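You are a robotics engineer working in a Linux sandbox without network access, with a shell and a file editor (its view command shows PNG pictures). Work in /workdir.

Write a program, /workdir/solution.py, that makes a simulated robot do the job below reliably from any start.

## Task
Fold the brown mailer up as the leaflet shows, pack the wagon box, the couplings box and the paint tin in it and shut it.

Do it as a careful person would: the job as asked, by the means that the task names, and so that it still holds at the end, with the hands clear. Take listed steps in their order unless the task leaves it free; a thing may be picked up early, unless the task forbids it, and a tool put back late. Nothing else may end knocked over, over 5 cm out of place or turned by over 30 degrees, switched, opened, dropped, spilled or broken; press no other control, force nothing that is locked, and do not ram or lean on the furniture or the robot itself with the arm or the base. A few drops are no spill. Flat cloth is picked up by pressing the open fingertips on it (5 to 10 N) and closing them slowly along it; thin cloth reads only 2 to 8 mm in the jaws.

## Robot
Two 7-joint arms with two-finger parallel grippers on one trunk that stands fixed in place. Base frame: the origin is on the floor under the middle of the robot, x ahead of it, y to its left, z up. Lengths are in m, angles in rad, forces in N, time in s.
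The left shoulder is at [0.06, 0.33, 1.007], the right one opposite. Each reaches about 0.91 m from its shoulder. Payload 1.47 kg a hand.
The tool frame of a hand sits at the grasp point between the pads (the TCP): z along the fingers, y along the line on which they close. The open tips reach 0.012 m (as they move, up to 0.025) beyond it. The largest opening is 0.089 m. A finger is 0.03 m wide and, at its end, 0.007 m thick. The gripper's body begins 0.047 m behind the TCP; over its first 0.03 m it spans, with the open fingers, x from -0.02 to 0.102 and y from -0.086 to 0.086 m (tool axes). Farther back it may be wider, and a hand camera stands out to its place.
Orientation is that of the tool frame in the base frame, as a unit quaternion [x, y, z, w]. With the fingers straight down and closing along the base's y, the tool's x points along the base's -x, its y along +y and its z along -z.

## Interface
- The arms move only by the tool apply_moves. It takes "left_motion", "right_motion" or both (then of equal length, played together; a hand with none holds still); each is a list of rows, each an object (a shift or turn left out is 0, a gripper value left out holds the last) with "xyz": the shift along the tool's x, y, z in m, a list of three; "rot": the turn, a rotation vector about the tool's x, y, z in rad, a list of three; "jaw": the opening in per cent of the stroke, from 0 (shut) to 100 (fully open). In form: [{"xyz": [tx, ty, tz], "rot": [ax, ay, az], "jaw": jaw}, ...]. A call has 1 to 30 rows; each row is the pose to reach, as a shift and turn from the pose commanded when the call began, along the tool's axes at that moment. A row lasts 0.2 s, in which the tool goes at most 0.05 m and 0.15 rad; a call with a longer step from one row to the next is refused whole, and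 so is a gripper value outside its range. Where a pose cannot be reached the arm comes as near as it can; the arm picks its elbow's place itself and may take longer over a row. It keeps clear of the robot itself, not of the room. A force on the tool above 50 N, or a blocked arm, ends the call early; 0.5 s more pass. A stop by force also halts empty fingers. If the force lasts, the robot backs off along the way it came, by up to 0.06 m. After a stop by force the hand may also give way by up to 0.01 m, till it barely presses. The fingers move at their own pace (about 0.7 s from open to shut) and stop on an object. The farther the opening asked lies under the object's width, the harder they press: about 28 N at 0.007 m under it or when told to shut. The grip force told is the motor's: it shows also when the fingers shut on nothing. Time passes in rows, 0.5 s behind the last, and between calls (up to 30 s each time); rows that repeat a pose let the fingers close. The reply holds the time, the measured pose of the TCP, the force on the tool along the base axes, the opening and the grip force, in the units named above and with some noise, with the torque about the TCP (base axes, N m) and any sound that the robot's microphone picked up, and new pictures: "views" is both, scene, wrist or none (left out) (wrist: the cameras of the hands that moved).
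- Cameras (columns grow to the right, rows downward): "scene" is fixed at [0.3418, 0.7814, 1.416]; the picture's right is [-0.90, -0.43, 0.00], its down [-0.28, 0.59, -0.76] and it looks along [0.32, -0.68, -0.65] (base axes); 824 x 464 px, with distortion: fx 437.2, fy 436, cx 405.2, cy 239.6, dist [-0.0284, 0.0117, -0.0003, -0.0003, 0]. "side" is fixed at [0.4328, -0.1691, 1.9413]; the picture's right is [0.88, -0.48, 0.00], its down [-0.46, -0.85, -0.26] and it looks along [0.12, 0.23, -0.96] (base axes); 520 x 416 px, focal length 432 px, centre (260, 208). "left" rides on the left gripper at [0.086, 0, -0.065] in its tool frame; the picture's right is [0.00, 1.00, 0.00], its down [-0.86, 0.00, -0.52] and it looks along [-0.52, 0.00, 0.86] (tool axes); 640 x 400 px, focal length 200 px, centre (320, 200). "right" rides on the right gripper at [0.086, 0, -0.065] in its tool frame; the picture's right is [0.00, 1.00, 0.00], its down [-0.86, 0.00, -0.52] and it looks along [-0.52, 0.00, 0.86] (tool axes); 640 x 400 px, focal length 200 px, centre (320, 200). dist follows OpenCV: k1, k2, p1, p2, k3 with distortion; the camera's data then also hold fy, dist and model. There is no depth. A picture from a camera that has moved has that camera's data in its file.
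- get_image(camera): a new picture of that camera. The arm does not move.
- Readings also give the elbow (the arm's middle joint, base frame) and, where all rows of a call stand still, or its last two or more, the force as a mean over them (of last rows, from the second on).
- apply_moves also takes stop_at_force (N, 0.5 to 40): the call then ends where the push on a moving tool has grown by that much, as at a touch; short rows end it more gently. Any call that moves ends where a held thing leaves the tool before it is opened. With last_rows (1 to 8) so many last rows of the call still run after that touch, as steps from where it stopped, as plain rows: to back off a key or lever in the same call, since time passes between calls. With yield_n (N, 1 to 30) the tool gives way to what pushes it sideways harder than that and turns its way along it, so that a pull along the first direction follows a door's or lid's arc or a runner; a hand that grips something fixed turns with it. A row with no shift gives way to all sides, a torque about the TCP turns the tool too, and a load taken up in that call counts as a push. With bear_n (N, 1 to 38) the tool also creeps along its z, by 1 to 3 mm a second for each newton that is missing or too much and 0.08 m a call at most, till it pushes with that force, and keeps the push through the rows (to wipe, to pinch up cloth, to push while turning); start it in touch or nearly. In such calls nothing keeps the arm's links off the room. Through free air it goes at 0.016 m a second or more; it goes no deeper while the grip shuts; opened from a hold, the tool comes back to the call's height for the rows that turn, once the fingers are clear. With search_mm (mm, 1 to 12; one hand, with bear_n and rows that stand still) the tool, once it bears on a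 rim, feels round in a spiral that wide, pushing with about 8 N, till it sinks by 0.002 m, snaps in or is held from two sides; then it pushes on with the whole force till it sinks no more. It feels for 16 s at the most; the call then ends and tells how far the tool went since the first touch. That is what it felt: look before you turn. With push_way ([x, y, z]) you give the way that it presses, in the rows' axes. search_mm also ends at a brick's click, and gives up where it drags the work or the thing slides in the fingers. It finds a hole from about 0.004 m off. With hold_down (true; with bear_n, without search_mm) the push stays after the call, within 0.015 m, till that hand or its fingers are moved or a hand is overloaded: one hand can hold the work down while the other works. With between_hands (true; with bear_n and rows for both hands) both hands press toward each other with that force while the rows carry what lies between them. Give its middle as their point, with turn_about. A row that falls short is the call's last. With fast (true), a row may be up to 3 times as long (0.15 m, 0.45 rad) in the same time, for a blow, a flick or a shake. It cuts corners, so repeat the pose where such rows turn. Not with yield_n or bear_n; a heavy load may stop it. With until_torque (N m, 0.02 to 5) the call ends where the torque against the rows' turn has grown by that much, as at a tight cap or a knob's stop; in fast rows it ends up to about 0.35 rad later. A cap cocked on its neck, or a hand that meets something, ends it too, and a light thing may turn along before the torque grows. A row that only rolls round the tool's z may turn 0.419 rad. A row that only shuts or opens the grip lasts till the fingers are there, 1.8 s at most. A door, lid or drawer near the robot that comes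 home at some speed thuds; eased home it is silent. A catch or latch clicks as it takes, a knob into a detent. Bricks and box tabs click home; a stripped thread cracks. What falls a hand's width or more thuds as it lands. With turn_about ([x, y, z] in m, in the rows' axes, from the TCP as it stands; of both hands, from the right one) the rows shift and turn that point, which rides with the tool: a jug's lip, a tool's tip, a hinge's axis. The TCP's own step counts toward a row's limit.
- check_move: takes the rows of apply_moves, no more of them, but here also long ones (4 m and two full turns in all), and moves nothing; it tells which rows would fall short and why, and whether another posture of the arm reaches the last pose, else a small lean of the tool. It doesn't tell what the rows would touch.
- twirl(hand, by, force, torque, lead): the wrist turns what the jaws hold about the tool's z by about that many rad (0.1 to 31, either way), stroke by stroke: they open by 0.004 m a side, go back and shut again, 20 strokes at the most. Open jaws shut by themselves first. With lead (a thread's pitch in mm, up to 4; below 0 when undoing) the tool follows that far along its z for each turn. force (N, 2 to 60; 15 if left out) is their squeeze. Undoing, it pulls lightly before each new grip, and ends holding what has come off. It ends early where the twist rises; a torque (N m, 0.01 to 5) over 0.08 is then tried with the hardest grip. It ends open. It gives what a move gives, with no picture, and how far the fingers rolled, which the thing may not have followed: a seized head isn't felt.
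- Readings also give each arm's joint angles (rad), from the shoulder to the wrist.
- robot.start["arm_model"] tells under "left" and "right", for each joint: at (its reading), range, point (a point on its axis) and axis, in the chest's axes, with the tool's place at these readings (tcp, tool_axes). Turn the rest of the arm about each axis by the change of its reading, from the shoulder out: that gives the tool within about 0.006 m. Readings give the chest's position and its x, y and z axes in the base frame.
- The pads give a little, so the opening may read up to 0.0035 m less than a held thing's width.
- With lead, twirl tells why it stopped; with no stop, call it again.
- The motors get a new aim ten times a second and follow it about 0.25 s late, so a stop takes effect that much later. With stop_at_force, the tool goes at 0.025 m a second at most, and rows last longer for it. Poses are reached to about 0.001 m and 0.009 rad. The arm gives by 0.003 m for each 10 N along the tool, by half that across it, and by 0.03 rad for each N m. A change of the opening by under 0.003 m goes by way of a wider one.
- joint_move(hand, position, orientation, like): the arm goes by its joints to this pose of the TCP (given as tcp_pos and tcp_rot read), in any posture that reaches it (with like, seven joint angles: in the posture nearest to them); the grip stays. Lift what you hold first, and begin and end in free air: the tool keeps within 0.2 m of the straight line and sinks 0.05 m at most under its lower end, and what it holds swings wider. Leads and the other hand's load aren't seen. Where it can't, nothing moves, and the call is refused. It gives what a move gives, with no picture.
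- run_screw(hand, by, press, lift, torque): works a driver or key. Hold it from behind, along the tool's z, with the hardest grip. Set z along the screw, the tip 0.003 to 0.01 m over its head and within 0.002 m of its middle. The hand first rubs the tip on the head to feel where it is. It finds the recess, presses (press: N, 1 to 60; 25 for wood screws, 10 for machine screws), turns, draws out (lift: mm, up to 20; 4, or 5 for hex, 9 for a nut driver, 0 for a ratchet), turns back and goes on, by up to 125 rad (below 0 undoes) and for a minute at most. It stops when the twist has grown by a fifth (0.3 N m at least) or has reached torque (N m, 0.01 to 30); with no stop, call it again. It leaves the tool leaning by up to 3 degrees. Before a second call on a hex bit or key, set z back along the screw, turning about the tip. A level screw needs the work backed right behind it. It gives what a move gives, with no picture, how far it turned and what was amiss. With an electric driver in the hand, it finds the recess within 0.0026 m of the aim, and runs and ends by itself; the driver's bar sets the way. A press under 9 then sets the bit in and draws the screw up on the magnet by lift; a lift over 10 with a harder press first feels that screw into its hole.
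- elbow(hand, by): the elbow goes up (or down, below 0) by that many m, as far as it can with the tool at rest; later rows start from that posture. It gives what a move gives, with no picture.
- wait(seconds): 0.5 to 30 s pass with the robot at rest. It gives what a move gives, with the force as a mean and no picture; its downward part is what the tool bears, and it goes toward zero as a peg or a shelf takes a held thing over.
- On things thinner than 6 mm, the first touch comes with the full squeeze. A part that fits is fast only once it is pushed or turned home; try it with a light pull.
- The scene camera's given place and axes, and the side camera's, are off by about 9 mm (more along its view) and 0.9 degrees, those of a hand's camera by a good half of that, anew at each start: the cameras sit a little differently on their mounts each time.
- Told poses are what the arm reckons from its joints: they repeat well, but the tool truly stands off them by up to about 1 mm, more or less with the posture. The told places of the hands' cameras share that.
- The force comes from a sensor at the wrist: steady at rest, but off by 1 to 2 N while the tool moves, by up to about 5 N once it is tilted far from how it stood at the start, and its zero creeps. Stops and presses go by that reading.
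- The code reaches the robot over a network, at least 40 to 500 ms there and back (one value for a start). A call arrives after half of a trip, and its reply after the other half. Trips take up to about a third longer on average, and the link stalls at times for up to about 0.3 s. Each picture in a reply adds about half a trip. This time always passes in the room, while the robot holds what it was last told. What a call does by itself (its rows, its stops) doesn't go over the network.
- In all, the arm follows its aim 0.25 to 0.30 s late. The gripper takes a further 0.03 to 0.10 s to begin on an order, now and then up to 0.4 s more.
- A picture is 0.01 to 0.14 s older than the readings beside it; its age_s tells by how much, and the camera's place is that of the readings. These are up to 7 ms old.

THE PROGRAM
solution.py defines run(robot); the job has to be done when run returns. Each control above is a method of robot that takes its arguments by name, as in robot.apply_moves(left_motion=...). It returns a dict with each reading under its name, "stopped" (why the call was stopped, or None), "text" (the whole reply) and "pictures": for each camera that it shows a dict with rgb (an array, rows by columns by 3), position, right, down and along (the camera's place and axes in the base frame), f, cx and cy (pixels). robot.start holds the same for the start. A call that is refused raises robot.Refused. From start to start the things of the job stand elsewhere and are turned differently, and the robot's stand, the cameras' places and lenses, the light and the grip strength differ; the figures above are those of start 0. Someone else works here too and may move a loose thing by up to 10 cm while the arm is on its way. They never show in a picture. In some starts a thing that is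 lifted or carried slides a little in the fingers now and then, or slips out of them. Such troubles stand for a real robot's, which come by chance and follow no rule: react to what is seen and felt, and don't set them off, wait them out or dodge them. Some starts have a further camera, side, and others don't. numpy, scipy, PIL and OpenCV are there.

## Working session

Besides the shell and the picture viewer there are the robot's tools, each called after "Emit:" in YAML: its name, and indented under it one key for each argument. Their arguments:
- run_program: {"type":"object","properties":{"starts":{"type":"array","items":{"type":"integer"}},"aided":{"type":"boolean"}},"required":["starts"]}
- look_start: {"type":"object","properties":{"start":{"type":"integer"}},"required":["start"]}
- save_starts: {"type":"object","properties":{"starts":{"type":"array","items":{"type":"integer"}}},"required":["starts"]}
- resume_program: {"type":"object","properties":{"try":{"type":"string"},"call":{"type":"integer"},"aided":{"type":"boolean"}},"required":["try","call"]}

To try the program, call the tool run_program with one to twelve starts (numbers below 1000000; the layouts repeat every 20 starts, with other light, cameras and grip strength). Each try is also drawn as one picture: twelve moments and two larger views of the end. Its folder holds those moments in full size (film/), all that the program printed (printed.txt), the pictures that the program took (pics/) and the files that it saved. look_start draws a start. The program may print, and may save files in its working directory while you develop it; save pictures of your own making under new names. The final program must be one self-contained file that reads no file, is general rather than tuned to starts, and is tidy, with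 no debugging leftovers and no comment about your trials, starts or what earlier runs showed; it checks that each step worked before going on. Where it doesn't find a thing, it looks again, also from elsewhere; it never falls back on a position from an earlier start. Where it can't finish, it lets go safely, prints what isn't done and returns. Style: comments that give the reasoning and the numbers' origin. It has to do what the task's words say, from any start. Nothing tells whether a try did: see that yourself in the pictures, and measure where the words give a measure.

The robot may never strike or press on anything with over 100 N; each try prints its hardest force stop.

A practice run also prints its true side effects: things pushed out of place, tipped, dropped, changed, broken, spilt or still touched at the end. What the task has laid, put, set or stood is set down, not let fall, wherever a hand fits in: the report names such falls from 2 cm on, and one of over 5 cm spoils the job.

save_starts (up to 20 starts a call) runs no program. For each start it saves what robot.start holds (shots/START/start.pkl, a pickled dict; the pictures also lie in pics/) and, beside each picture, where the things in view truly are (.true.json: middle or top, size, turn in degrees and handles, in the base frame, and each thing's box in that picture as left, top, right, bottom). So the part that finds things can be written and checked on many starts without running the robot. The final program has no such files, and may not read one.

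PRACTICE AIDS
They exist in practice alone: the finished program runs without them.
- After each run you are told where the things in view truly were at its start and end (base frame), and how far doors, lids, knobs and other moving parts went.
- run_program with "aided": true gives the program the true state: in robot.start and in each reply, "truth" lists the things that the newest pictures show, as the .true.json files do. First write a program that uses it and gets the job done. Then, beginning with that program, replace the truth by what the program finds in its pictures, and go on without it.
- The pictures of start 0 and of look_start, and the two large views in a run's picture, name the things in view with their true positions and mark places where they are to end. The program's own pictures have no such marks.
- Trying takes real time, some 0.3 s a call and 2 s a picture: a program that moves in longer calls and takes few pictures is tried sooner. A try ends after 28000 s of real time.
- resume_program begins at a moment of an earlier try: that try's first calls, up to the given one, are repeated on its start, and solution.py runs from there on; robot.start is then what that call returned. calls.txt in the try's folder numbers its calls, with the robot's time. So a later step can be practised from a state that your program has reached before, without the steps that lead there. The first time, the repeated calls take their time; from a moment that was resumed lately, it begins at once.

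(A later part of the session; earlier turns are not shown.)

```bash
cd /workdir && W=200 ./lh 064 117 "pack" "crease" | grep -v "^share" | tail -24; W=200 ./lh 064 100 "pack" "crease" | grep -v "^share" | sed -n 9,26p; for d in runs/064_*; do s=${d##*start}; echo -n "$s: "; W=250 ./lh 064 $s "lock the right" "pack" | grep -E "^(low |stroked|clicks)" | sed -E 's/ t=[0-9]+//; s/e\[[^]]*\]//g; s/\|[^|]*M\[[^|]*//; s/heard: //; s/ +/ /g' | tr '\n' ' '; echo; done
```

```text
LOOK v46 t=557 (430,134,739.8,-90) err[-0.6 -0.8 -0.2] front=85 back=86 lid=62 tuck=80 lo=90 lt=81 li=99 ro=88 rt=81 ri=99
wagon box (array([-22.8, -16.8, 3]), 90)
couplings box (array([-20.5, 26.8, 3]), 89)
paint tin (array([248.6, 131 , 6]), 16)
at t=572 L e[0 0 0] F[2 -1 -1] w60 | lwt=88 l=-24 riw=92 rwt=88 tf=17 M[-1 1 1] 0 0
grip t=573 L e[0 0 0] F[2 -1 -1] w60 | lwt=88 l=-24 riw=92 rwt=88 tf=17 M[-1 1 1] 0 0
0.0 [0.3 -0.6 -0.4]
TROUBLE the paint tin is not in the jaws ['<lambda>:1545', 'fetch:1534', 'pack:1077']
LOOK v50 t=581 (431,134,739.8,-90) err[-0.7 -1.2 -0.2] front=85 back=86 lid=62 tuck=80 lo=90 lt=81 li=99 ro=88 rt=81 ri=99
wagon box (array([-23.3, -16.5, 3]), -90)
couplings box (array([-20.6, 27.2, 3]), 89)
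paint tin (array([307.2, 118.9, 6]), 4)
paint tin (array([299.4, 116 , 6]), -47)
at t=596 L e[0 0 0] F[2 -1 -1] w60 | lwt=88 l=-24 riw=92 rwt=88 tf=17 M[-1 0 1] 0 0
grip t=597 L e[0 0 0] F[2 -1 -1] w60 | lwt=88 l=-24 riw=92 rwt=88 tf=17 M[-1 0 1] 0 0
33.6 [0.8 -0.2 0]
down t=606 L e[0 0 0] F[2 -1 -1] w60 | bw=86 fw=84 liw=92 lwt=88 l=-25 riw=92 rwt=88 M[-1 1 1] 0 0 | stopped in row 6 (right hand)
[-1 1.8 0.5]
packed t=608 L e[0 0 0] F[2 -1 -1] w60 | bw=86 fw=84 l=-25 riw=92 rwt=88 tf=17 M[0 3 1] 1 0
LOOK v54 t=612 (433,133,739.8,-89) err[-0.7 -1.2 0] front=85 back=86 lid=61 tuck=78 lo=90 lt=81 li=99 ro=88 rt=81 ri=99
wagon box (array([-22.8, -16.4, 3]), 92)
couplings box (array([-20.5, 27.2, 3]), 90)
paint tin (array([50.5, 5.3, 3]), 25)
STEP crease the lid's flaps call=318 t=615
41.099999999999994 [-0.3 0 0]
down t=549 | bw=88 fw=87 liw=87 lwt=92 riw=89 rwt=90 M[0 5 2] 0 0 | stopped in row 5 (right hand)
[-0.3 -0.3 1.6]
packed t=552 | bw=88 fw=87 lwt=92 l=-24 riw=89 rwt=90 tf=17 M[0 1 2] 1 0
LOOK v40 t=559 (454,130,739.2,-89) err[-5.5 0.1 -0.1] front=92 back=82 lid=64 tuck=81 lfe=80 lbe=87 lo=89 lt=46 li=65 ro=89 rt=81 ri=99
wagon box (array([-19.9, -15 , 3]), 91)
couplings box (array([269.1, 235.8, 6]), -29)
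at t=578 | liw=87 lwt=92 l=-24 tf=17 M[0 5 2] 0 0
grip t=580 | liw=87 lwt=92 l=-24 tf=17 M[0 5 2] 0 0
0.0 [-0.3 0.1 0]
TROUBLE the couplings box is not in the jaws ['<lambda>:1545', 'fetch:1534', 'pack:1077']
LOOK v44 t=590 (454,130,739.2,-89) err[-5.2 0 -0.2] front=92 back=82 lid=64 tuck=81 lfe=80 lbe=87 lo=89 lt=46 li=65 ro=89 rt=81 ri=99
wagon box (array([-20 , -15.2, 3]), 91)
couplings box None
couplings box None
couplings box (array([346.2, 222.8, 6]), -19)
couplings box (array([345.3, 222.9, 6]), 156)
at t=611 | bw=88 liw=87 lwt=92 l=-24 tf=17 M[0 5 2] 0 0
100: low L F[-1 0 5] w62 R F[-2 0 0] w18  stroked L F[0 0 5] w62 R F[0 2 6] w10 | click, click clicks 2 low L F[5 0 -2] w15 R F[-1 0 18] w0  stroked L F[2 1 7] w10 R F[-1 0 17] w0 | click, click clicks 2 
103: low L F[0 -1 6] w62 R F[2 0 1] w17  stroked L F[0 -1 6] w62 R F[-1 2 7] w9 | click, click clicks 2 low L F[1 0 -4] w15 R F[1 0 18] w0  stroked L F[-3 0 13] w10 R F[0 0 17] w0 | click, click clicks 2 
104: low L F[0 0 5] w62 R F[-2 1 0] w17  stroked L F[0 0 5] w62 R F[2 1 10] w10  clicks 2 low L F[-1 1 -5] w15 R F[1 -1 17] w0  stroked L F[2 2 11] w9 R F[1 0 17] w0 | click, click clicks 2 
105: low L F[0 0 5] w61  stroked L F[0 0 5] w62 R F[0 1 7] w10 | click, click clicks 2 low L F[0 1 -4] w18 R F[1 0 17] w0  stroked L F[-2 1 7] w10 R F[1 1 16] w0 | click, click clicks 2 
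107: low L F[0 0 5] w60 R F[-1 1 0] w17  stroked L F[-1 0 4] w60 R F[3 -2 14] w10  clicks 2 low L F[-2 -1 -2] w14 R F[3 -2 21] w0  stroked L F[-2 1 10] w10 R F[2 -2 20] w0  clicks 2 
108: low L F[1 0 5] w61 R F[-3 0 0] w18  stroked L F[0 0 5] w61 R F[4 0 14] w10  clicks 2 low L F[0 1 -6] w15 R F[1 0 19] w0  stroked L F[-2 -4 21] w10 R F[0 1 17] w0 | click, click clicks 2 
109: low L F[-1 1 5] w62  stroked L F[-1 2 5] w62 R F[3 -2 14] w10  clicks 2 low L F[2 1 -2] w15 R F[1 -1 19] w0  stroked L F[-1 1 14] w10 R F[0 0 18] w0  clicks 2 
110: low L F[0 -1 5] w63  stroked L F[0 0 5] w63 R F[-1 2 4] w9 | click, click clicks 2 low L F[3 0 -5] w16 R F[0 -1 21] w0  stroked L F[-1 1 5] w10 R F[0 -1 22] w0 | click, click clicks 2 
112: low L F[0 0 4] w62 R F[1 0 1] w18  stroked L F[0 0 5] w62 R F[0 1 7] w9 | click, click clicks 2 low L F[-2 1 -5] w17 R F[1 0 21] w0  stroked L F[-4 2 9] w10 R F[1 0 21] w0 | click, click clicks 2 
117: low L F[0 0 5] w62  stroked L F[0 0 5] w62 R F[2 1 8] w10 | click, click clicks 2 low L F[3 0 -6] w16 R F[2 -1 20] w0  stroked L F[1 2 7] w10 R F[2 0 20] w0 | click, click clicks 2 
118: low L F[0 1 5] w62 R F[-1 -1 0] w15  stroked L F[0 1 5] w62 R F[1 0 7] w10  clicks 2 low L F[2 1 0] w16 R F[0 -1 17] w0  stroked L F[-1 3 3] w9 R F[1 -2 17] w0  clicks 2 
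119: low L F[-1 0 5] w62 R F[-1 1 0] w20  stroked L F[0 0 5] w62 R F[0 1 7] w9 | click, click clicks 2 low L F[2 1 -5] w16 R F[-1 1 19] w0  stroked L F[-1 2 7] w10 R F[-1 1 18] w0 | click, click clicks 2 
```

```bash
cd /workdir && ls && wc -l src/*.py && cat mk
```

```text
__pycache__
c1.py
chk.py
ears.py
exp.py
g1.py
g2.py
g3.py
g4.py
g5.py
g6.py
g7.py
g8.py
g9.py
geom_avg.py
kin.py
lay2.py
layout.py
lg
lh
lib0.py
lk.py
lq
ls_
lv.py
mk
ortho.py
ov.py
pics
reach.py
runs
shots
show_truth.py
sl.py
slsim.py
smoke.py
solution.py
src
src_055
src_059
src_060
src_061
src_062
start0
tile.py
v1.py
v2.py
v3.py
v4.py
v5.py
vt.py
   93 src/a_geom.py
  204 src/b_rig.py
   85 src/c_shape.py
  275 src/d_sight.py
   75 src/e_place.py
  282 src/f_fold.py
   84 src/g_pack.py
  143 src/h_shut.py
  364 src/i_job.py
   64 src/y_dev.py
 1669 total
#!/usr/bin/env python3
# mk [until=step] [from=run_startN:step]  -> dev build ;  mk final -> stripped build
import sys,glob,re,pickle,py_compile,time,os
os.chdir('/workdir'); a=dict((x.split('=')+[''])[:2] for x in sys.argv[1:])
s=''.join(open(f).read() for f in sorted(glob.glob('src/[a-x]_*.py')))
if 'final' in a:
    D='(say|log|heard|keep|report|broke|mark|DEBUG)'
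    out=[]
    for l in s.split('\n'):
        if re.match(r'\s*'+D+r'[(.\[ ]',l) or 'steps = begin(' in l: continue
        out.append(re.sub(r'; '+D+r'\(.*','',l))
    s=re.sub(r'\n{4,}','\n\n\n','\n'.join(out)).rstrip()+'\n'
else:
    res=[]
    for one in a['from'].split(',') if 'from' in a else []:
        run,step=one.split(':'); f=glob.glob(f'runs/{run}/job_*{step}*.pkl'); assert len(f)==1,f
        blob=open(f[0],'rb').read(); name=f[0].split('job_')[1][:-4].replace('_',' '); res.append((name,blob,float([l for l in open(f'runs/{run}/log.txt') if l.startswith('STEP '+name)][0].split('t=')[1]))); print('resume',run,'call',pickle.loads(blob)['call'])
    s+=open('src/y_dev.py').read()+f"RESUME = {res!r}\nUNTIL = {a.get('until')!r}\n"
open('solution.py','w').write(s); py_compile.compile('solution.py',doraise=True); print('built',len(s.split('\n')),'lines',time.strftime('%T'))
```

```bash
cd /workdir && cat src/e_place.py
```

```text
# ---------------------------------------------------------------------------------------------
# Laying the blank out where both arms reach all round it.

# Places on the flat blank where a finger tip has 25 mm of card all round it. None is on an inner side
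# wall: a push there would have to pass three creases, and they buckle.
PRESS_POINTS = [np.array([u * side, v, 0.0]) for side in (-1, 1)
                for u, v in ((124, 0), (55, 0), (55, -87), (55, 87), (55, 172), (35, 253))]
MIDDLE = np.array([0, 60, 0])  # of the flat blank
SQUARE = -90  # the mailer's yaw with its front wall toward the robot


def slide_blank(rig, x, y, table_edge):
    """Slide the flat blank toward `x`, `y`, square to the robot, under the tips of both hands, as
    far as they can go in one stroke. Pad grips card only a little better than card grips the
    table, so the blank lags, most in turning, and the hands go farther."""
    turn = 1.5 * wrap(SQUARE - heading(rig.axes[:, 0]))
    shift = 1.15 * (rig.axes.T @ ([x, y, rig.origin[2]] + rot(W, SQUARE) @ MIDDLE - rig.origin) - MIDDLE)

    def carried(point, share):
        return MIDDLE + rot(W, turn * share) @ (point - MIDDLE) + shift * share

    def reach(hand, point):
        return np.linalg.norm((point - rig.shoulder(hand))[:2])

    def margin(left, right):
        """Room to spare: the hands, 172 wide, apart and not crossed, over the table, and in reach."""
        apart = rig.axes @ (left - right)
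        room = [np.linalg.norm(apart) - 190, apart[1] - 100]
        for hand, point in zip(HANDS, (left, right)):
            distance = reach(hand, point)
            room += [(rig.origin + rig.axes @ point)[0] - table_edge, distance - 240, 780 - distance]
        return min(room)

    def buckles(point, share):
        """A side wall or the tuck that is pushed far toward its crease lifts it, and jolts the hand."""
        outward = np.sign(point[0]) * U if abs(point[0]) > 100 else V if point[1] > 230 else 0 * V
        return (carried(point, share) - point) @ outward < -45

    for share in (1, 0.7, 0.5, 0.35, 0.25, 0.15):
        usable = [point for point in PRESS_POINTS if not buckles(point, share)]
        choices = [(min(margin(carried(a, share * t), carried(b, share * t)) for t in (0, 0.5, 1)), (a, b))
                   for a in usable for b in usable]
        room, points = max(choices, key=lambda choice: choice[0])
        if room > 0 and abs(turn * share) < 80:
            break
    else:
        raise Trouble("the blank lies out of reach")
    log('slide', share, turn, shift, points, room)
    touch = {}
    for hand, point in zip(HANDS, points):
        inward = unit((rig.shoulder(hand) - point) * [1, 1, 0])
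        # A hand that leans back reaches farther, and then touches with the corner of its 30 mm wide tips.
        lean = np.interp(max(reach(hand, point), reach(hand, carried(point, share))), (600, 800), (0, 32))
        touch[hand] = tip_at(point + (CARD + 15 * sin(lean)) * W, tool(-inward, lean, inward))
    rig.ready(**{hand: shifted(touch[hand], 150 * W) for hand in HANDS})
    rig.go(*[[shifted(touch[hand], z * W) for z in (150, 60, 6)] for hand in HANDS])
    rig.settle(*HANDS)
    rig.go(*[shifted(touch[hand], rig.give(hand, touch[hand].p, -8 * W)) for hand in HANDS], step=6); say(rig, 'on blank')
    ways = [[shifted(rig.aim(hand), carried(point, share * t) - point) for t in (0.25, 0.5, 0.75, 1)]
            for hand, point in zip(HANDS, points)]
    rig.go(*ways, step=25); say(rig, 'slid')
    rig.go(*[[shifted(way[-1], z * W) for z in (10, 150)] for way in ways])


def feel_table(rig):
    """The table's height as the arms reckon it, from a light press of both hands on the blank."""
    touch = {hand: tip_at((SIDE[hand] * 124, 0, CARD), tool(V)) for hand in HANDS}
    rig.ready(**{hand: shifted(touch[hand], 150 * W) for hand in HANDS})
    rig.go(*[[shifted(touch[hand], z * W) for z in (150, 60, 10)] for hand in HANDS])
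    rig.go(*[shifted(touch[hand], -5 * W) for hand in HANDS], step=5); say(rig, 'touch')
    heights = [rig.sensed(hand).p[2] - touch[hand].p[2] for hand in HANDS]; log('heights', heights, rig.origin[2])
    rig.go(*[shifted(touch[hand], 150 * W) for hand in HANDS])
    return rig.origin[2] + np.mean(heights)
```

```bash
cd /workdir && cat src/a_geom.py src/b_rig.py src/c_shape.py
```

```text
"""Fold the brown mailer, pack the wagon box, the couplings box and the paint tin in it, and shut it.

The plan is the leaflet's: back and front wall up, the four ears in, the side walls up and rolled over
until their tabs click into the base, the goods in, then wings, tuck and lid. Two properties of the card
shape every move. It weighs next to nothing, so one hand holds the mailer while the other folds. And
its creases spring back by about 50 degrees, so each flap is taken well past where it is to stay.

Lengths are in mm, angles in degrees and forces in N. The numbers in the hands' ways come from the
sizes of the blank (see cut_blank) and from those of the gripper in the robot's data sheet: fingers
30 wide and 7 thick at the end, the body from 47 behind the TCP, the camera 86 to one side.
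"""
import re
from collections import namedtuple

import cv2
import numpy as np
from scipy.optimize import least_squares
from scipy.spatial.transform import Rotation

HANDS = ("left", "right")
U, V, W = np.eye(3)
OPEN = 89.0  # largest opening of the jaws
CARD = 3.0  # thickness of the card

# A hand's pose: place of the TCP, tool axes as columns, opening of the jaws.
Pose = namedtuple("Pose", "p R w")


class Trouble(Exception):
    """A step did not go as planned."""


def unit(v):
    v = np.asarray(v, float)
    return v / np.linalg.norm(v)


def rot(axis, degrees):
    return Rotation.from_rotvec(unit(axis) * np.radians(degrees)).as_matrix()


def sin(degrees):
    return np.sin(np.radians(degrees))


def cos(degrees):
    return np.cos(np.radians(degrees))


def wrap(degrees, period=360):
    return (degrees + period / 2) % period - period / 2


def heading(v):
    return np.degrees(np.arctan2(v[1], v[0]))


def tool(camera, lean=0.0, toward=U):
    """Tool axes: fingers down and the camera on the side `camera`, then the
    wrist leant by `lean` degrees toward the level direction `toward`."""
    x = unit(camera)
    return rot(np.cross(W, toward), lean) @ np.stack([x, np.cross(-W, x), -W], 1)


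def tip_length(w):
    """How far the tips reach beyond the TCP: the fingers swing on links 55 mm
    long, which gives the data sheet's 12 mm when open and 24.5 mm when shut."""
    return np.sqrt(55 ** 2 - (w / 2 - 9) ** 2) - 29.9


def tip_at(point, R, w=0.0, toward=None):
    """The pose with the middle between the tips at `point`, or, given a
    direction, with the tip of the pad that lies on that side."""
    side = 0 if toward is None else np.sign(R[:, 1] @ toward)
    return Pose(np.asarray(point, float) - R @ [0, side * w / 2, tip_length(w)], R, w)


def shifted(pose, by):
    return Pose(pose.p + by, pose.R, pose.w)


def backed(pose, by):
    return shifted(pose, -by * pose.R[:, 2])


def between(a, b, t):
    turn = Rotation.from_matrix(b.R @ a.R.T).as_rotvec()
    return Pose(a.p + (b.p - a.p) * t, Rotation.from_rotvec(turn * t).as_matrix() @ a.R, a.w + (b.w - a.w) * t)


def angle_between(a, b):
    return np.degrees(Rotation.from_matrix(b.R @ a.R.T).magnitude())


# How far the arm gives, in mm for each N, away from its shoulder, across that and upward.
# The joints' give adds to the wrist's, and couples the first and the last.
COMPLIANCE = np.array([[0.6, 0, 0.24], [0, 0.7, 0], [0.24, 0, 0.49]])

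SHOULDER = {"left": np.array([60, 330, 1007]), "right": np.array([60, -330, 1007])}
SIDE = {"left": -1, "right": 1}
OTHER = {"left": "right", "right": "left"}


class Rig:
    """Moves the two hands. Poses are in mm in the work frame, which is set on the mailer."""

    def __init__(self, robot):
        self.robot = robot
        self.reading = robot.start
        self.origin, self.axes = np.zeros(3), np.eye(3)
        self.told = {hand: self.sensed_in_base(hand) for hand in HANDS}  # rows count from the last aim
        self.pressing = set()  # the hands that hold the mailer
        self.problem = None  # why the last move stopped
        self.clicks = 0

    def to_base(self, pose):
        return Pose(self.origin + self.axes @ pose.p, self.axes @ pose.R, pose.w)

    def from_base(self, pose):
        return Pose(self.axes.T @ (pose.p - self.origin), self.axes.T @ pose.R, pose.w)

    def sensed_in_base(self, hand):
        return Pose(np.array(self.reading[hand + "_tcp_pos"]) * 1000,
                    Rotation.from_quat(self.reading[hand + "_tcp_rot"]).as_matrix(),
                    float(np.clip(self.reading[hand + "_gripper_width"] * 1000, 0, OPEN)))

    def sensed(self, hand):
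        return self.from_base(self.sensed_in_base(hand))

    def aim(self, hand):
        return self.from_base(self.told[hand])

    def shoulder(self, hand):
        return self.axes.T @ (SHOULDER[hand] - self.origin)

    def force(self, hand):
        return self.axes.T @ np.array(self.reading[hand + "_force"])

    def settle(self, *hands):
        """Count further moves from where the hands are; right only while they bear on nothing."""
        for hand in hands:
            self.told[hand] = self.sensed_in_base(hand)._replace(w=self.told[hand].w)

    def play(self, rows, options):
        """One call of apply_moves. Gives the reason if it was stopped."""
        motions = {}
        for hand in rows[0]:
            p, R, _ = self.aim(hand)
            motions[hand + "_motion"] = [
                {"xyz": list(R.T @ (row[hand].p - p) / 1000),
                 "rot": list(Rotation.from_matrix(R.T @ row[hand].R).as_rotvec()),
                 "jaw": float(np.clip(row[hand].w / OPEN * 100, 0, 100))} for row in rows]
        self.reading = self.robot.apply_moves(**motions, **options)
        heard(self.reading)
        self.clicks += self.reading["text"].count("click")
        self.told.update({hand: self.to_base(pose) for hand, pose in rows[-1].items()})
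        return self.reading["stopped"]

    def move(self, left=None, right=None, step=45.0, carrying=False, **options):
        """Take the hands through their poses in step with each other, `step` mm and at most 8 degrees
        a row (the limits are 50 mm and 8.6 degrees). False if the robot stopped; when `carrying`,
        any stop counts."""
        ways = {hand: [way] if isinstance(way, Pose) else list(way)
                for hand, way in zip(HANDS, (left, right)) if way is not None}
        for hand in self.pressing:  # without rows an arm would ease off
            ways.setdefault(hand, [self.aim(hand)])
        last = {hand: self.aim(hand) for hand in ways}
        rows, stops = [], []
        for i in range(max(len(way) for way in ways.values())):
            goal = {hand: way[min(i, len(way) - 1)] for hand, way in ways.items()}
            count = max(max(np.linalg.norm(goal[h].p - last[h].p) / step, angle_between(last[h], goal[h]) / 8)
                        for h in ways)
            count = max(1, int(np.ceil(count - 1e-6)))
            rows += [{h: between(last[h], goal[h], k / count) for h in ways} for k in range(1, count + 1)]
            last = goal
        while rows:
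            part, rows = rows[:30], rows[30:]  # a call takes 30 rows
            stop = self.play(part, options)
            if stop:
                self.settle(*ways)
                self.problem = stop
                # Card that slides out from between the fingers is reported like a dropped load, and
                # a finger that skids on card can jolt the force sensor. Neither is an obstacle,
                # unless the robot stops at the same place again.
                row = re.search(r"row (\d+)", stop)
                if carrying or not row or not re.search("left the tool|passed its limit", stop):
                    return False
                to_go = len(part + rows) - int(row.group(1))
                log('RESUME', stop[:70], to_go)
                if len(stops) == 3 or "passed its limit" in stop and stops and stops[-1] - to_go < 2:
                    return False
                stops.append(to_go)
                # The robot may have backed off along its way: go on from the nearest row.
                nearest = np.argmin([sum(np.linalg.norm(played[h].p - self.aim(h).p) for h in ways)
                                     for played in part[:int(row.group(1))]])
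                rest = part[nearest:] + rows
                rows = [{h: between(self.aim(h), rest[0][h], 0.5)._replace(w=rest[0][h].w) for h in ways}] + rest
                continue
            # A row that is out of reach ends the call too. If the hand has come near it, the move goes on.
            short = re.search(r"out of reach\D*(\d+)", self.reading["text"])
            if short:
                part, rows = part[:int(short.group(1))], part[int(short.group(1)):] + rows
                self.told.update({hand: self.to_base(pose) for hand, pose in part[-1].items()})
            for hand in ways:
                # By COMPLIANCE a holder's 27 N bend the arm up to 21 mm, and a folding hand's 14 N up to 12.
                if np.linalg.norm(self.sensed(hand).p - self.aim(hand).p) > (26 if hand in self.pressing else 15):
                    self.settle(*ways)
                    self.problem = "the %s hand fell short" % hand
                    log('SHORT', hand, self.sensed(hand).p, 'for', part[-1][hand].p, self.reading[hand + '_joint angles'], self.force('left'), self.force('right'))
                    return False
            self.settle(*[hand for hand in ways if hand + " hand out of reach" in self.reading["text"]])
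        return True

    def go(self, left=None, right=None, **options):
        """A move that must not be stopped."""
        if not self.move(left, right, **options):
            raise Trouble(self.problem)

    def ready(self, **poses):
        """Through free air to poses with the fingers about down, in the arms' plain posture: elbow
        up, wrist straight. Left to itself an arm drifts into postures with a joint at its end."""
        self.settle(*poses)
        near = {}
        for hand, pose in poses.items():
            joints = self.reading[hand + "_joint angles"]
            off = np.abs(joints - self.plain_posture(hand, pose))
            # Plain rows will do if the rolling joints are within 0.6 rad of it, the last one within 2.
            if max(off[0], off[2], off[4], off[6] / 3.4) < 0.6 and joints[5] > 0.2:
                near[hand] = pose._replace(w=self.aim(hand).w)
            else:
                self.by_joints(hand, pose)
        if near and not self.move(**near):
            for hand, pose in near.items():
                self.by_joints(hand, pose)
        self.settle(*poses)

    def plain_posture(self, hand, pose):
        """Joint angles with the arm in one upright plane: the first joint aims it, the last turns the hand."""
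        p, R, _ = self.to_base(pose)
        out = heading(p - SHOULDER[hand])
        first, last = SIDE[hand] * np.radians([out, -wrap(heading(R[:, 0]) - out)])
        return np.array([first, 0, 0, 2, 0, 1.2, last])

    def by_joints(self, hand, pose):
        p, R, _ = self.to_base(pose)
        try:
            self.reading = self.robot.joint_move(hand=hand, position=list(p / 1000),
                                                 orientation=list(Rotation.from_matrix(R).as_quat()),
                                                 like=list(self.plain_posture(hand, pose)))
        except self.robot.Refused as refusal:
            raise Trouble(refusal)
        self.settle(hand)
        if self.reading["stopped"]:
            raise Trouble(self.reading["stopped"])

    def give(self, hand, point, force):
        """How far beyond `point` the hand must aim to push there with `force`."""
        ahead = unit((point - self.shoulder(hand)) * [1, 1, 0])
        basis = np.stack([ahead, np.cross(W, ahead), W], 1)
        return basis @ COMPLIANCE @ basis.T @ force

    def press(self, hand, touch, force):
        """Hold the card with the finger tips, which meet it at the pose `touch`."""
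        self.go(**{hand: shifted(touch, 6 * W)})
        self.settle(hand)
        zero = self.force(hand)
        self.pressing.add(hand)
        # Straight down at first, or the tips would skid before they bite.
        full = self.give(hand, touch.p, force)
        self.go(**{hand: [shifted(touch, full * [0.2, 0.2, 0.4]), shifted(touch, full)]}, step=7)
        for _ in range(2):
            missing = force + self.force(hand) - zero
            if np.linalg.norm(missing) < 3.5:  # about what the sensor is good for
                break
            self.go(**{hand: shifted(self.aim(hand), np.clip(self.give(hand, touch.p, missing), -5, 5))})

    def unpress(self, hand, then=()):
        self.pressing.discard(hand)
        self.go(**{hand: [shifted(self.sensed(hand), 12 * W), *then]})

    def retreat(self):
        """Let go of whatever the hands hold or press, and take them up out of the way, a holder last."""
        order = sorted(HANDS, key=lambda hand: hand in self.pressing)
        self.pressing.clear()
        for hand in order:
            self.settle(hand)
            pose = self.sensed(hand)
            if pose.w > self.aim(hand).w + 1.5:  # something is between the fingers
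                pose = pose._replace(w=min(pose.w + 25, OPEN))
            # The open lid stands 220 high.
            self.move(**{hand: [pose, pose, backed(pose, 70 if pose.p[2] < 230 else 0)]})
            self.settle(hand)
            # Toward the shoulder too, in case the arm is at the end of its reach.
            inward = self.shoulder(hand) - self.aim(hand).p
            inward = unit(inward * [1, 1, 0]) * np.interp(np.hypot(*inward[:2]), (450, 650), (0, 80))
            self.move(**{hand: shifted(self.aim(hand), inward + max(260 - self.aim(hand).p[2], 0) * W)})
            self.settle(hand)


# ---------------------------------------------------------------------------------------------
# The mailer's shape. Its frame stands on the table under the middle of the base, with u to the
# right and v toward the lid. Sizes are those of the flat blank, from crease to crease.

Panel = namedtuple("Panel", "parent hinge axis outline")
LID = 109.6  # from the lid's hinge to the tuck's crease


def cut_blank():
    def box(u0, u1, v0, v1):
        return [(u0, v0), (u1, v0), (u1, v1), (u0, v1)]

    corner = [(57.4 + 20 * cos(a), 263 + 20 * sin(a)) for a in (0, 30, 60, 90)]
    tuck = [(77.4, 227.1)] + corner
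    ear = [(90, 59.5), (139, 59.5), (142.8, 63), (142.8, 100.3), (117, 114.3), (90, 116.2)]
    wing = [(82, 120.5), (100, 126), (112.5, 137.3), (126, 153.3), (134.3, 168), (134.3, 203.2), (82, 221.7)]
    panels = {"base": Panel(None, 0 * U, U, box(-93.2, 93.2, -56.5, 56.5)),
              "front": Panel("base", -56.5 * V, -U, box(-90, 90, -117.8, -56.5)),
              "back": Panel("base", 56.5 * V, U, box(-90, 90, 56.5, 117.5)),
              "lid": Panel("back", 117.5 * V, U, box(-82, 82, 117.5, 227.1)),
              "tuck": Panel("lid", 227.1 * V, U, tuck + [(-u, v) for u, v in tuck[::-1]])}
    for side, s in SIDE.items():
        for name, parent, hinge, outline in (
                ("front ear", "front", 90, [(u, -v) for u, v in ear]),
                ("back ear", "back", 90, ear),
                ("outer", "base", 93.2, box(93.2, 154.2, -58, 58)),
                ("top", side + " outer", 154.2, box(154.2, 161.3, -54, 54)),
                ("inner", side + " top", 161.3, [(161.3, -54), (221, -51), (221, 51), (161.3, 54)]),
                ("wing", "lid", 82, wing)):
            panels[side + " " + name] = Panel(parent, s * hinge * U, -s * V, [(s * u, v) for u, v in outline])
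    return {name: panel._replace(outline=np.array([(u, v, CARD / 2) for u, v in panel.outline]))
            for name, panel in panels.items()}


PANELS = cut_blank()
PLACE = ("x", "y", "yaw")


def flat_state(x, y, z, yaw):
    """A state gives the frame's place and each crease's fold in degrees. The lid's and the tuck's
    are counted from lying back on the table, since that is what the hands need to know."""
    return dict({name: 0.0 for name in PANELS}, x=x, y=y, z=z, yaw=yaw)


def folded(state):
    """For each panel the turn and shift that take it from the flat blank into the base frame."""
    def turned(axis, degrees):
        return cv2.Rodrigues(axis * np.radians(degrees))[0]

    placed = {None: (turned(W, state["yaw"]), np.array([state["x"], state["y"], state["z"]]))}
    for name, panel in PANELS.items():
        R, t = placed[panel.parent]
        fold = turned(panel.axis, state[name] - (state[panel.parent] if name in ("lid", "tuck") else 0))
        hinge = panel.hinge + CARD / 2 * W
        placed[name] = R @ fold, R @ (hinge - fold @ hinge) + t
    return [placed[name] for name in PANELS]


def outlines(state):
    return [panel.outline @ R.T + t for panel, (R, t) in zip(PANELS.values(), folded(state))]


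def rim_samples(spacing=7):
    """Points along all panels' edges, clear of the corners: panel number, place and edge direction."""
    samples = []
    for i, panel in enumerate(PANELS.values()):
        for a, b in zip(panel.outline, np.roll(panel.outline, -1, 0)):
            length = np.linalg.norm(b - a)
            count = int(round(length / spacing))
            samples += [(i, a + (b - a) * (k + 0.5) / count, (b - a) / length) for k in range(count)]
    # The model leaves out the thumb notch and the four tabs.
    plain = [(i, p, way) for i, p, way in samples
             if not (p[1] < -117 and abs(p[0]) < 13 or abs(p[0]) > 220 and 17 < abs(p[1]) < 43)]
    return [np.array(column) for column in zip(*plain)]


RIM_PANEL, RIM_POINT, RIM_WAY = rim_samples()


def rim(state):
    """The samples in the base frame: places, edge directions and the panels' normals."""
    R, t = (np.array(column)[RIM_PANEL] for column in zip(*folded(state)))
    return np.einsum("nij,nj->ni", R, RIM_POINT) + t, np.einsum("nij,nj->ni", R, RIM_WAY), R[:, :, 2]
```

```bash
cd /workdir && cat src/d_sight.py src/g_pack.py
```

```text
# ---------------------------------------------------------------------------------------------
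# Seeing. The mailer is found by fitting the outline of its model to where the pictures show card.

CARD_RED = 0.34  # log(red / blue) of the brown card over that of the grey table, in any light


class View:
    """One picture. `mount` corrects the told camera: a shift in mm and a turn in degrees, in its own axes."""

    def __init__(self, name, picture, table_height, mount=np.zeros(6)):
        self.name, self.picture = name, picture
        self.mount(mount)
        rgb = picture["rgb"].astype(np.float32) + 6  # keeps the grain of black parts out of the ratios
        self.size = np.array(rgb.shape[1::-1])
        red, green = np.log(rgb[..., 0] / rgb[..., 2]), np.log(rgb[..., 0] / rgb[..., 1])
        # White balance on the table: the least red of the large, lit surfaces in the work area.
        area = np.stack(np.meshgrid(np.arange(250, 900, 8), np.arange(-400, 600, 8), table_height), -1).reshape(-1, 3)
        pixels = self.project(area)
        column, row = pixels[self.shows(pixels)].astype(int).T
        lit = rgb[row, column].min(1) > 70
        if lit.sum() < 50:
            row, column = np.nonzero(rgb.min(2) > min(70, np.median(rgb.min(2)) - 1))
        else:
            row, column = row[lit], column[lit]
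        grey = np.percentile(red[row, column], 30)
        plain = abs(red[row, column] - grey) < 0.03
        self.red, self.green = red - grey, green - np.median(green[row, column][plain])
        self.light = rgb.mean(2) / np.median(rgb[row, column][plain].mean(1))
        self.card = np.clip(self.red / CARD_RED, 0, 1)
        # Brown has 0.4 of that step between red and green too; red and yellow things have not.
        self.hue = self.green - 0.42 * self.red
        brown = (abs(self.hue) < 0.12) & (self.red < 2.5 * CARD_RED)
        votes = np.clip(4 * self.card * brown - 2.2, -1, 1)  # 1 for card, -1 for anything else
        self.votes = cv2.resize(votes, None, fx=0.5, fy=0.5, interpolation=cv2.INTER_AREA)

    def mount(self, correction):
        told = np.stack([self.picture[axis] for axis in ("right", "down", "along")], 1)
        self.position = np.array(self.picture["position"]) * 1000 + told @ correction[:3]
        self.axes = told @ cv2.Rodrigues(np.radians(correction[3:]))[0]

    def project(self, points):
        picture = self.picture
        local = (points - self.position) @ self.axes
        x, y = np.clip(local[:, :2] / np.maximum(local[:, 2:], 1), -3, 3).T
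        if "dist" in picture:
            k1, k2, p1, p2, k3 = picture["dist"]
            r = np.minimum(x * x + y * y, 2)
            radial = 1 + k1 * r + k2 * r ** 2 + k3 * r ** 3
            x, y = (x * radial + 2 * p1 * x * y + p2 * (r + 2 * x * x),
                    y * radial + p1 * (r + 2 * y * y) + 2 * p2 * x * y)
        return np.stack([picture["cx"] + picture["f"] * x, picture["cy"] + picture.get("fy", picture["f"]) * y], 1) - 0.5

    def on_level(self, pixel, height):
        """Where a pixel's ray meets a level plane; without the lens's distortion, so a first guess only."""
        ray = self.axes @ [*(pixel - [self.picture["cx"], self.picture["cy"]]), self.picture["f"]]
        return self.position + ray * (height - self.position[2]) / min(ray[2], -1)

    def shows(self, pixels, margin=1):
        return ((pixels >= margin) & (pixels < self.size - margin)).all(-1)

    def cover(self, polygons, scale):
        """A mask of the convex polygons (base frame), at `scale` times the picture's size."""
        mask = np.zeros((self.size[::-1] * scale).round().astype(int), np.uint8)
        pixels = np.int32(((self.project(np.vstack(polygons)) + 0.5) * scale - 0.5) * 16)
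        start = 0
        for polygon in polygons:
            cv2.fillConvexPoly(mask, pixels[start:start + len(polygon)], 1, cv2.LINE_8, 4)
            start += len(polygon)
        return mask

    def edges(self, state, reach):
        """Look across the model's outline, `reach` pixels either way, for the step from card to
        table. Gives the samples on the outline, the face of the card that bounds it, the outward
        normals, and the pixels of the steps (NaN where there is none)."""
        points, ways, faces = rim(state)
        pixels = self.project(points)
        along = self.project(points + ways) - pixels
        normal = along[:, ::-1] * [1, -1] / (np.linalg.norm(along, axis=1)[:, None] + 1e-9)
        mask = self.cover(outlines(state), 1)

        def bare(sign):
            probes = pixels[:, None] + sign * normal[:, None] * np.array([2, 3.5, 5])[:, None]
            column, row = np.clip(probes.round().astype(int), 0, self.size - 1).T
            return self.shows(probes).all(1) & ~mask[row, column].any(0)

        ahead, behind = bare(1), bare(-1)
        # A panel seen edge-on has too little width to show its colour.
        index = np.nonzero((ahead != behind) & (np.linalg.norm(along, axis=1) > 0.15))[0]
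        if not len(index):
            return index, np.zeros(0), np.zeros((0, 2)), np.zeros((0, 2))
        normal, pixels = normal[index] * np.where(ahead[index], 1, -1)[:, None], pixels[index]
        face = np.sign(((self.project(points[index] + faces[index]) - pixels) * normal).sum(1))
        steps = np.arange(-reach - 3.5, reach + 3.6, 0.5)
        lines = np.float32(pixels[:, None] + steps[:, None] * normal[:, None])
        profile = cv2.remap(self.card, lines[..., 0], lines[..., 1], cv2.INTER_LINEAR, borderMode=cv2.BORDER_REPLICATE)
        windows = np.lib.stride_tricks.sliding_window_view(profile, 15, 1)
        fall = windows[..., 1:7].mean(2) - windows[..., 8:14].mean(2)
        best = np.argmax(fall - 0.15 * abs(steps[7:-7]) / reach, 1)
        window = windows[np.arange(len(index)), best]
        inside, outside = window[:, :4].mean(1), window[:, -4:].mean(1)
        share = np.clip((window[:, 3:12] - outside[:, None]) / (inside - outside + 1e-6)[:, None], 0, 1)
        offset = steps[7:-7][best] + 0.5 * share.sum(1) - 2.25
        offset[(inside < 0.7) | (inside - outside < 0.35)] = np.nan
        return index, face, normal, pixels + offset[:, None] * normal


def support(views, state):
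    """How well the model covers card and nothing else."""
    polygons = outlines(state)
    return sum(float(view.votes[view.cover(polygons, 0.5) > 0].sum()) for view in views)


def scan(views, state, **spans):
    """The best state on a grid round this one; each span is (half width, step). Where the
    pictures don't tell, as for a flap seen against other card, a small cost keeps it as it is."""
    grid = np.meshgrid(*[np.arange(-half, half + 1e-6, step) for half, step in spans.values()])
    changes = np.stack([axis.ravel() for axis in grid], 1)
    states = [dict(state, **{name: state[name] + by for name, by in zip(spans, change)}) for change in changes]
    return states[np.argmax([support(views, s) - 0.2 * np.linalg.norm(change) for s, change in zip(states, changes)])]


def fit_mailer(views, guesses, free, span=36, fold=30):
    """Fit the place, within `span` mm, and the `free` creases, within `fold` degrees, from each guess.
    Gives the best state and the share of its outline that the pictures bear out. Card seen against
    card leaves some states alike, so a later guess has to be clearly better than an earlier one."""
    fits = []
    for state in guesses:
        for half, step, turn, creases in ((span, 12, span // 3, (fold, 6)), (12, 4, 6, (12, 3))):
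            state = scan(views, state, x=(half, step), y=(half, step), yaw=(turn, 6))
            for name in free:
                state = scan(views, state, **{name: creases})
        state, share = refine(views, state, PLACE + tuple(free))
        fits.append((support(views, state) - 12 * len(fits), state, share))
    DEBUG['fits'] = [round(fit[0]) for fit in fits]
    return max(fits, key=lambda fit: fit[0])[1:]


def refine(views, state, free, mounts=None):
    """Least squares on the outline's distances. With `mounts`, those cameras' corrections are
    fitted as well, in place. Gives the state and the share of the outline that fits."""
    cameras = list(mounts or ())
    guess = np.array([state[name] for name in free] + [value for name in cameras for value in mounts[name]])
    # Weak pulls toward the guess hold what the pictures don't show; the mounts' are the data sheet's.
    doubt = np.array([30 if name in PLACE else 10 for name in free] + [5, 5, 5, 0.5, 0.5, 0.5] * len(cameras))

    def apply(values):
        for i, name in enumerate(cameras):
            mounts[name] = values[len(free) + 6 * i:][:6]
        for view in views:
            if view.name in cameras:
                view.mount(mounts[view.name])
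        return dict(state, **dict(zip(free, values)))

    def misses(values, found):
        points, _, faces = rim(apply(values))
        return np.concatenate([
            ((view.project(points[index] + faces[index] * face[:, None] * CARD / 2) - step) * normal).sum(1)
            for view, (index, face, normal, step) in zip(views, found)])

    values = guess.copy()
    for reach in (10, 10, 7, 5, 3, 3, 3):
        found = [view.edges(apply(values), reach) for view in views]
        miss = misses(values, found)
        seen = np.isfinite(miss)
        slopes = np.stack([(misses(values + 0.01 * e, found) - miss)[seen] / 0.01 for e in np.eye(len(values))], 1)
        change = np.zeros(len(values))
        for _ in range(6):
            weight = 1 / (1 + ((miss[seen] + slopes @ change) / (reach / 4)) ** 2)
            change = -np.linalg.solve(slopes.T * weight @ slopes + np.diag(4 / doubt ** 2),
                                      slopes.T * weight @ miss[seen] + 4 * (values - guess) / doubt ** 2)
        values = values + change
    miss = misses(values, found)
    DEBUG.update(miss=miss, found=found)
    return apply(values), float(np.sum(abs(np.nan_to_num(miss, nan=9)) < 1.3) / max(len(miss), 50))


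def find_blank(views, height):
    """The flat blank anywhere on the table, by matching its shape to a map seen from above."""
    cell, corner, half = 5, np.array([-150, -750]), 64
    x, y = np.meshgrid(np.arange(300), np.arange(340))
    points = np.stack([x * cell + corner[0], y * cell + corner[1], 0 * x + height + CARD], -1).reshape(-1, 3)
    card, count = np.zeros(len(points)), np.full(len(points), 0.5)
    for view in views:
        pixels = view.project(points)
        seen = view.shows(pixels, 2)
        column, row = (pixels[seen] / 2).astype(int).T
        card[seen] += view.votes[row, column]
        count[seen] += 1
    card = np.float32(card / count).reshape(x.shape)
    best = []
    for yaw in range(0, 360, 5):
        shape = np.zeros((2 * half + 1,) * 2, np.uint8)
        for outline in outlines(flat_state(0, 0, 0, yaw)):
            cv2.fillConvexPoly(shape, np.int32((outline[:, :2] / cell + half) * 16), 1, cv2.LINE_8, 4)
        border = cv2.dilate(shape, cv2.getStructuringElement(cv2.MORPH_ELLIPSE, (15, 15))) - shape
        pattern = np.float32(shape / shape.sum() - border / border.sum())
        _, score, _, at = cv2.minMaxLoc(cv2.matchTemplate(card, pattern, cv2.TM_CCORR))
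        best.append((score, *((np.array(at) + half) * cell + corner), yaw))
    score, x, y, yaw = max(best)
    return flat_state(float(x), float(y), height, float(wrap(yaw))), score


def find_table_edge(views, blank):
    """The x of the table's near edge: where its grey ends, going from the blank toward the robot.
    If that doesn't show, the blank tells how far the table comes at least."""
    nearest = np.vstack(outlines(blank))[:, 0].min() + 25
    x, y = np.meshgrid(np.arange(nearest + 60, 100, -5), np.arange(-200, 550, 10), indexing="ij")
    points = np.stack([x, y, 0 * x + blank["z"]], -1).reshape(-1, 3)
    grey, count = np.zeros((2, len(points)))
    for view in views:
        pixels = view.project(points)
        seen = view.shows(pixels)
        column, row = pixels[seen].round().astype(int).T
        grey[seen] += (abs(view.red[row, column]) < 0.08) & (view.light[row, column] > 0.6)
        count[seen] += 1.0 - view.cover(outlines(blank), 1)[row, column]
    share = grey.reshape(x.shape).sum(1) / (count.reshape(x.shape).sum(1) + 1)
    drop = share[:-4] - share[4:]
    DEBUG['share'] = share
    return min(nearest, x[np.argmax(drop) + 2, 0]) if drop.max() > 0.15 else nearest


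# Sizes in mm, and the colour: its least step from a View's `hue` of brown, and bounds on its `red`.
Thing = namedtuple("Thing", "name size hue red")
WAGON = Thing("wagon box", (92, 42, 30), 0.06, (0.05, 9))
COUPLINGS = Thing("couplings box", (52, 36, 20), -0.06, (-9, 0.15))
TIN = Thing("paint tin", (34, 34, 30), -0.07, (0.3, 9))
FAN = np.array([(cos(a), sin(a)) for a in range(0, 360, 15)])


def corners(thing, x, y, z, yaw):
    """Of the thing's coloured part; the tin has a white rim 4 mm wide."""
    if thing is TIN:
        points = [(*(way * radius), up) for way in FAN for radius, up in ((17, 0), (17, 25), (13, 30))]
    else:
        points = np.array([(a, b, up) for a in (-0.5, 0.5) for b in (-0.5, 0.5) for up in (0, 1)]) * thing.size
    return points @ rot(W, yaw).T + [x, y, z]


def find_thing(view, thing, foot):
    """Where the thing stands at the height `foot`, and its yaw: the patch of its colour whose extent
    in all directions matches its shape. Labels and glare inside the patch don't matter. None if none does."""
    hue, red, light = (cv2.GaussianBlur(image, (0, 0), 0.7) for image in (view.hue, view.red, view.light))
    grain = 0.02 / light
    mask = np.uint8((hue * np.sign(thing.hue) > abs(thing.hue) + grain) & (red > thing.red[0]) & (red < thing.red[1]))
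    mask = cv2.morphologyEx(mask, cv2.MORPH_CLOSE, np.ones((7, 7)))  # across the rim and the lettering
    fits = []
    for contour in cv2.findContours(mask, cv2.RETR_EXTERNAL, cv2.CHAIN_APPROX_NONE)[0]:
        pixels = contour[:, 0]
        guess = view.on_level(pixels.mean(0), foot + thing.size[2] / 2)
        scale = (guess - view.position) @ view.axes[:, 2] / view.picture["f"]
        area = cv2.contourArea(cv2.convexHull(contour))
        ratio = area * scale ** 2 / (thing.size[0] * thing.size[1])  # to its top; its sides may show too
        if area < 40 or not 0.3 < ratio < 8 or not view.shows(pixels).all():
            continue
        if np.hypot(*(guess - view.position)[:2]) > 400:  # too far to tell from other things in the room
            continue
        extent = (pixels @ FAN.T).max(0)

        def misses(place):
            miss = extent - (view.project(corners(thing, place[0], place[1], foot, place[2])) @ FAN.T).max(0)
            return miss - np.clip(np.median(miss), -1.5, 1.5)  # blur moves the patch's border all round

        for yaw in (0, 60, 120):
            fit = least_squares(misses, [guess[0], guess[1], yaw], loss="soft_l1", max_nfev=20)
            fits.append((abs(fit.fun).mean() * scale, *fit.x))
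    DEBUG['fits'] = sorted(fits)
    if not fits or min(fits)[0] > 4.5:
        return None
    _, x, y, yaw = min(fits)
    return np.array([x, y, foot]), yaw


DEBUG = {}


# ---------------------------------------------------------------------------------------------
# Packing, with the right hand.

BOARD = 6.0  # thickness of the board that the goods stand on
# Where each thing goes in the tray, 170 by 106 inside, and the side of the hand's camera there, away from
# the lid. The jaws close across that side, so the fingers find 20 mm or more beside each thing.
PACKING = {WAGON: ((-22, -16), -U), COUPLINGS: ((-22, 29), -V), TIN: ((50, 4), -U)}
LANE = 205  # the u along which a load passes the open lid: the wing's 134, half a wagon box, and 25 to spare


def is_in_tray(point):
    return (abs(point[:2]) < (85, 56)).all()


def grip_height(thing):
    """Of the tips over the thing's foot: 13 mm down a box's sides, and below the middle of the
    tin, so that it is held even if it lies on its side."""
    return 11 if thing is TIN else thing.size[2] - 13


def grip_on(rig, thing, place, yaw, others):
    """The right hand's pose round a thing at `place` and `yaw` (base frame), and its lean."""
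    tips = rig.axes.T @ (place - rig.origin) + grip_height(thing) * W
    out = (tips - rig.shoulder("right")) * [1, 1, 0]
    # The camera goes on the far side, where the wrist has most play; in the tray, away from the lid.
    side = -U - V if is_in_tray(tips) else out
    if thing is TIN:  # any way round: keep the fingers off the nearest other thing
        camera = rig.axes.T @ min((other - place for other in others), key=np.linalg.norm) * [1, 1, 0]
        camera = -U if is_in_tray(tips) else camera if np.linalg.norm(camera) < 90 else out
    else:
        camera = rig.axes.T @ rot(W, yaw + (90 if thing is COUPLINGS else 0)) @ U
    camera = unit(camera) * (1 if camera @ side >= 0 else -1)
    lean = np.interp(np.linalg.norm(out), (680, 780), (0, 22))  # upright, the hand reaches 700 from the shoulder
    return tip_at(tips, tool(camera, lean, -camera), thing.size[0 if thing is COUPLINGS else 1]), lean


def holds(rig):
    """The goods are 20 mm or more across, whichever way they lie."""
    return rig.aim("right").w == 0 and rig.sensed("right").w > 15


def set_down(rig, pose):
    """Lower the load toward `pose` until it touches. False if it meets something on the way."""
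    if not rig.move(right=shifted(pose, 14 * W), stop_at_force=6, carrying=True):
        return False
    rig.move(right=shifted(pose, -10 * W), stop_at_force=3, step=4, carrying=True); say(rig, 'down'); log(rig.sensed('right').p - pose.p)
    return True


def pack(rig, thing, pick, lean):
    """Carry a thing from the pose `pick` to its place in the tray and set it down."""
    spot, camera = PACKING[thing]
    wide = pick._replace(w=min(pick.w + (14 if is_in_tray(pick.p) else 28), OPEN))
    rig.go(right=[shifted(wide, z * W) for z in (110, 70)])
    rig.move(right=wide, stop_at_force=8, carrying=True); say(rig, 'at')
    if rig.sensed("right").p[2] > pick.p[2] + 7:
        raise Trouble("the fingers met something over the %s" % thing.name)
    shut = rig.aim("right")._replace(w=0)
    rig.go(right=[shut] * 2); say(rig, 'grip'); log(rig.sensed('right').w, rig.force('right'))
    if not holds(rig):
        raise Trouble("the %s is not in the jaws" % thing.name)
    place = tip_at((*spot, CARD + grip_height(thing)), tool(camera, lean, -camera), pick.w)._replace(w=0)
    # No higher than it takes to clear the walls, 64 high, so that a thing that slips has not far to fall.
    lifted, over = shifted(shut, 85 * W), shifted(place, 85 * W)
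    # The wrist rolls the way that keeps its camera from passing the shoulder, where its joint ends.
    out = heading(pick.p - rig.shoulder("right"))
    first, last = (wrap(heading(pose.R[:, 0]) - out) for pose in (lifted, over))
    way = [lifted, Pose(over.p * W + [LANE, -16, 0], rot(W, (last - first) / 2) @ lifted.R, 0), over]
    if is_in_tray(pick.p):
        del way[1]
    elif lifted.p[0] < LANE and lifted.p[1] > 0:
        way.insert(1, shifted(lifted, (LANE - lifted.p[0]) * U))
    placed = rig.move(right=way, carrying=True) and set_down(rig, place)
    if not placed and holds(rig):  # something is in the way: back to where it stood
        raised = shifted(rig.aim("right"), max(over.p[2] - rig.aim("right").p[2], 0) * W)
        nearest = np.argmin([np.linalg.norm(pose.p - raised.p) for pose in way])
        rig.move(right=[raised] + way[nearest::-1], carrying=True)
        set_down(rig, shut)
    let_go = rig.aim("right")._replace(w=max(rig.sensed("right").w, pick.w) + 8)
    rig.go(right=[let_go] * 2 + [shifted(let_go, 100 * W), shifted(let_go, 130 * W + 60 * U)]); say(rig, 'packed')
    if not placed:
        raise Trouble(rig.problem)
```

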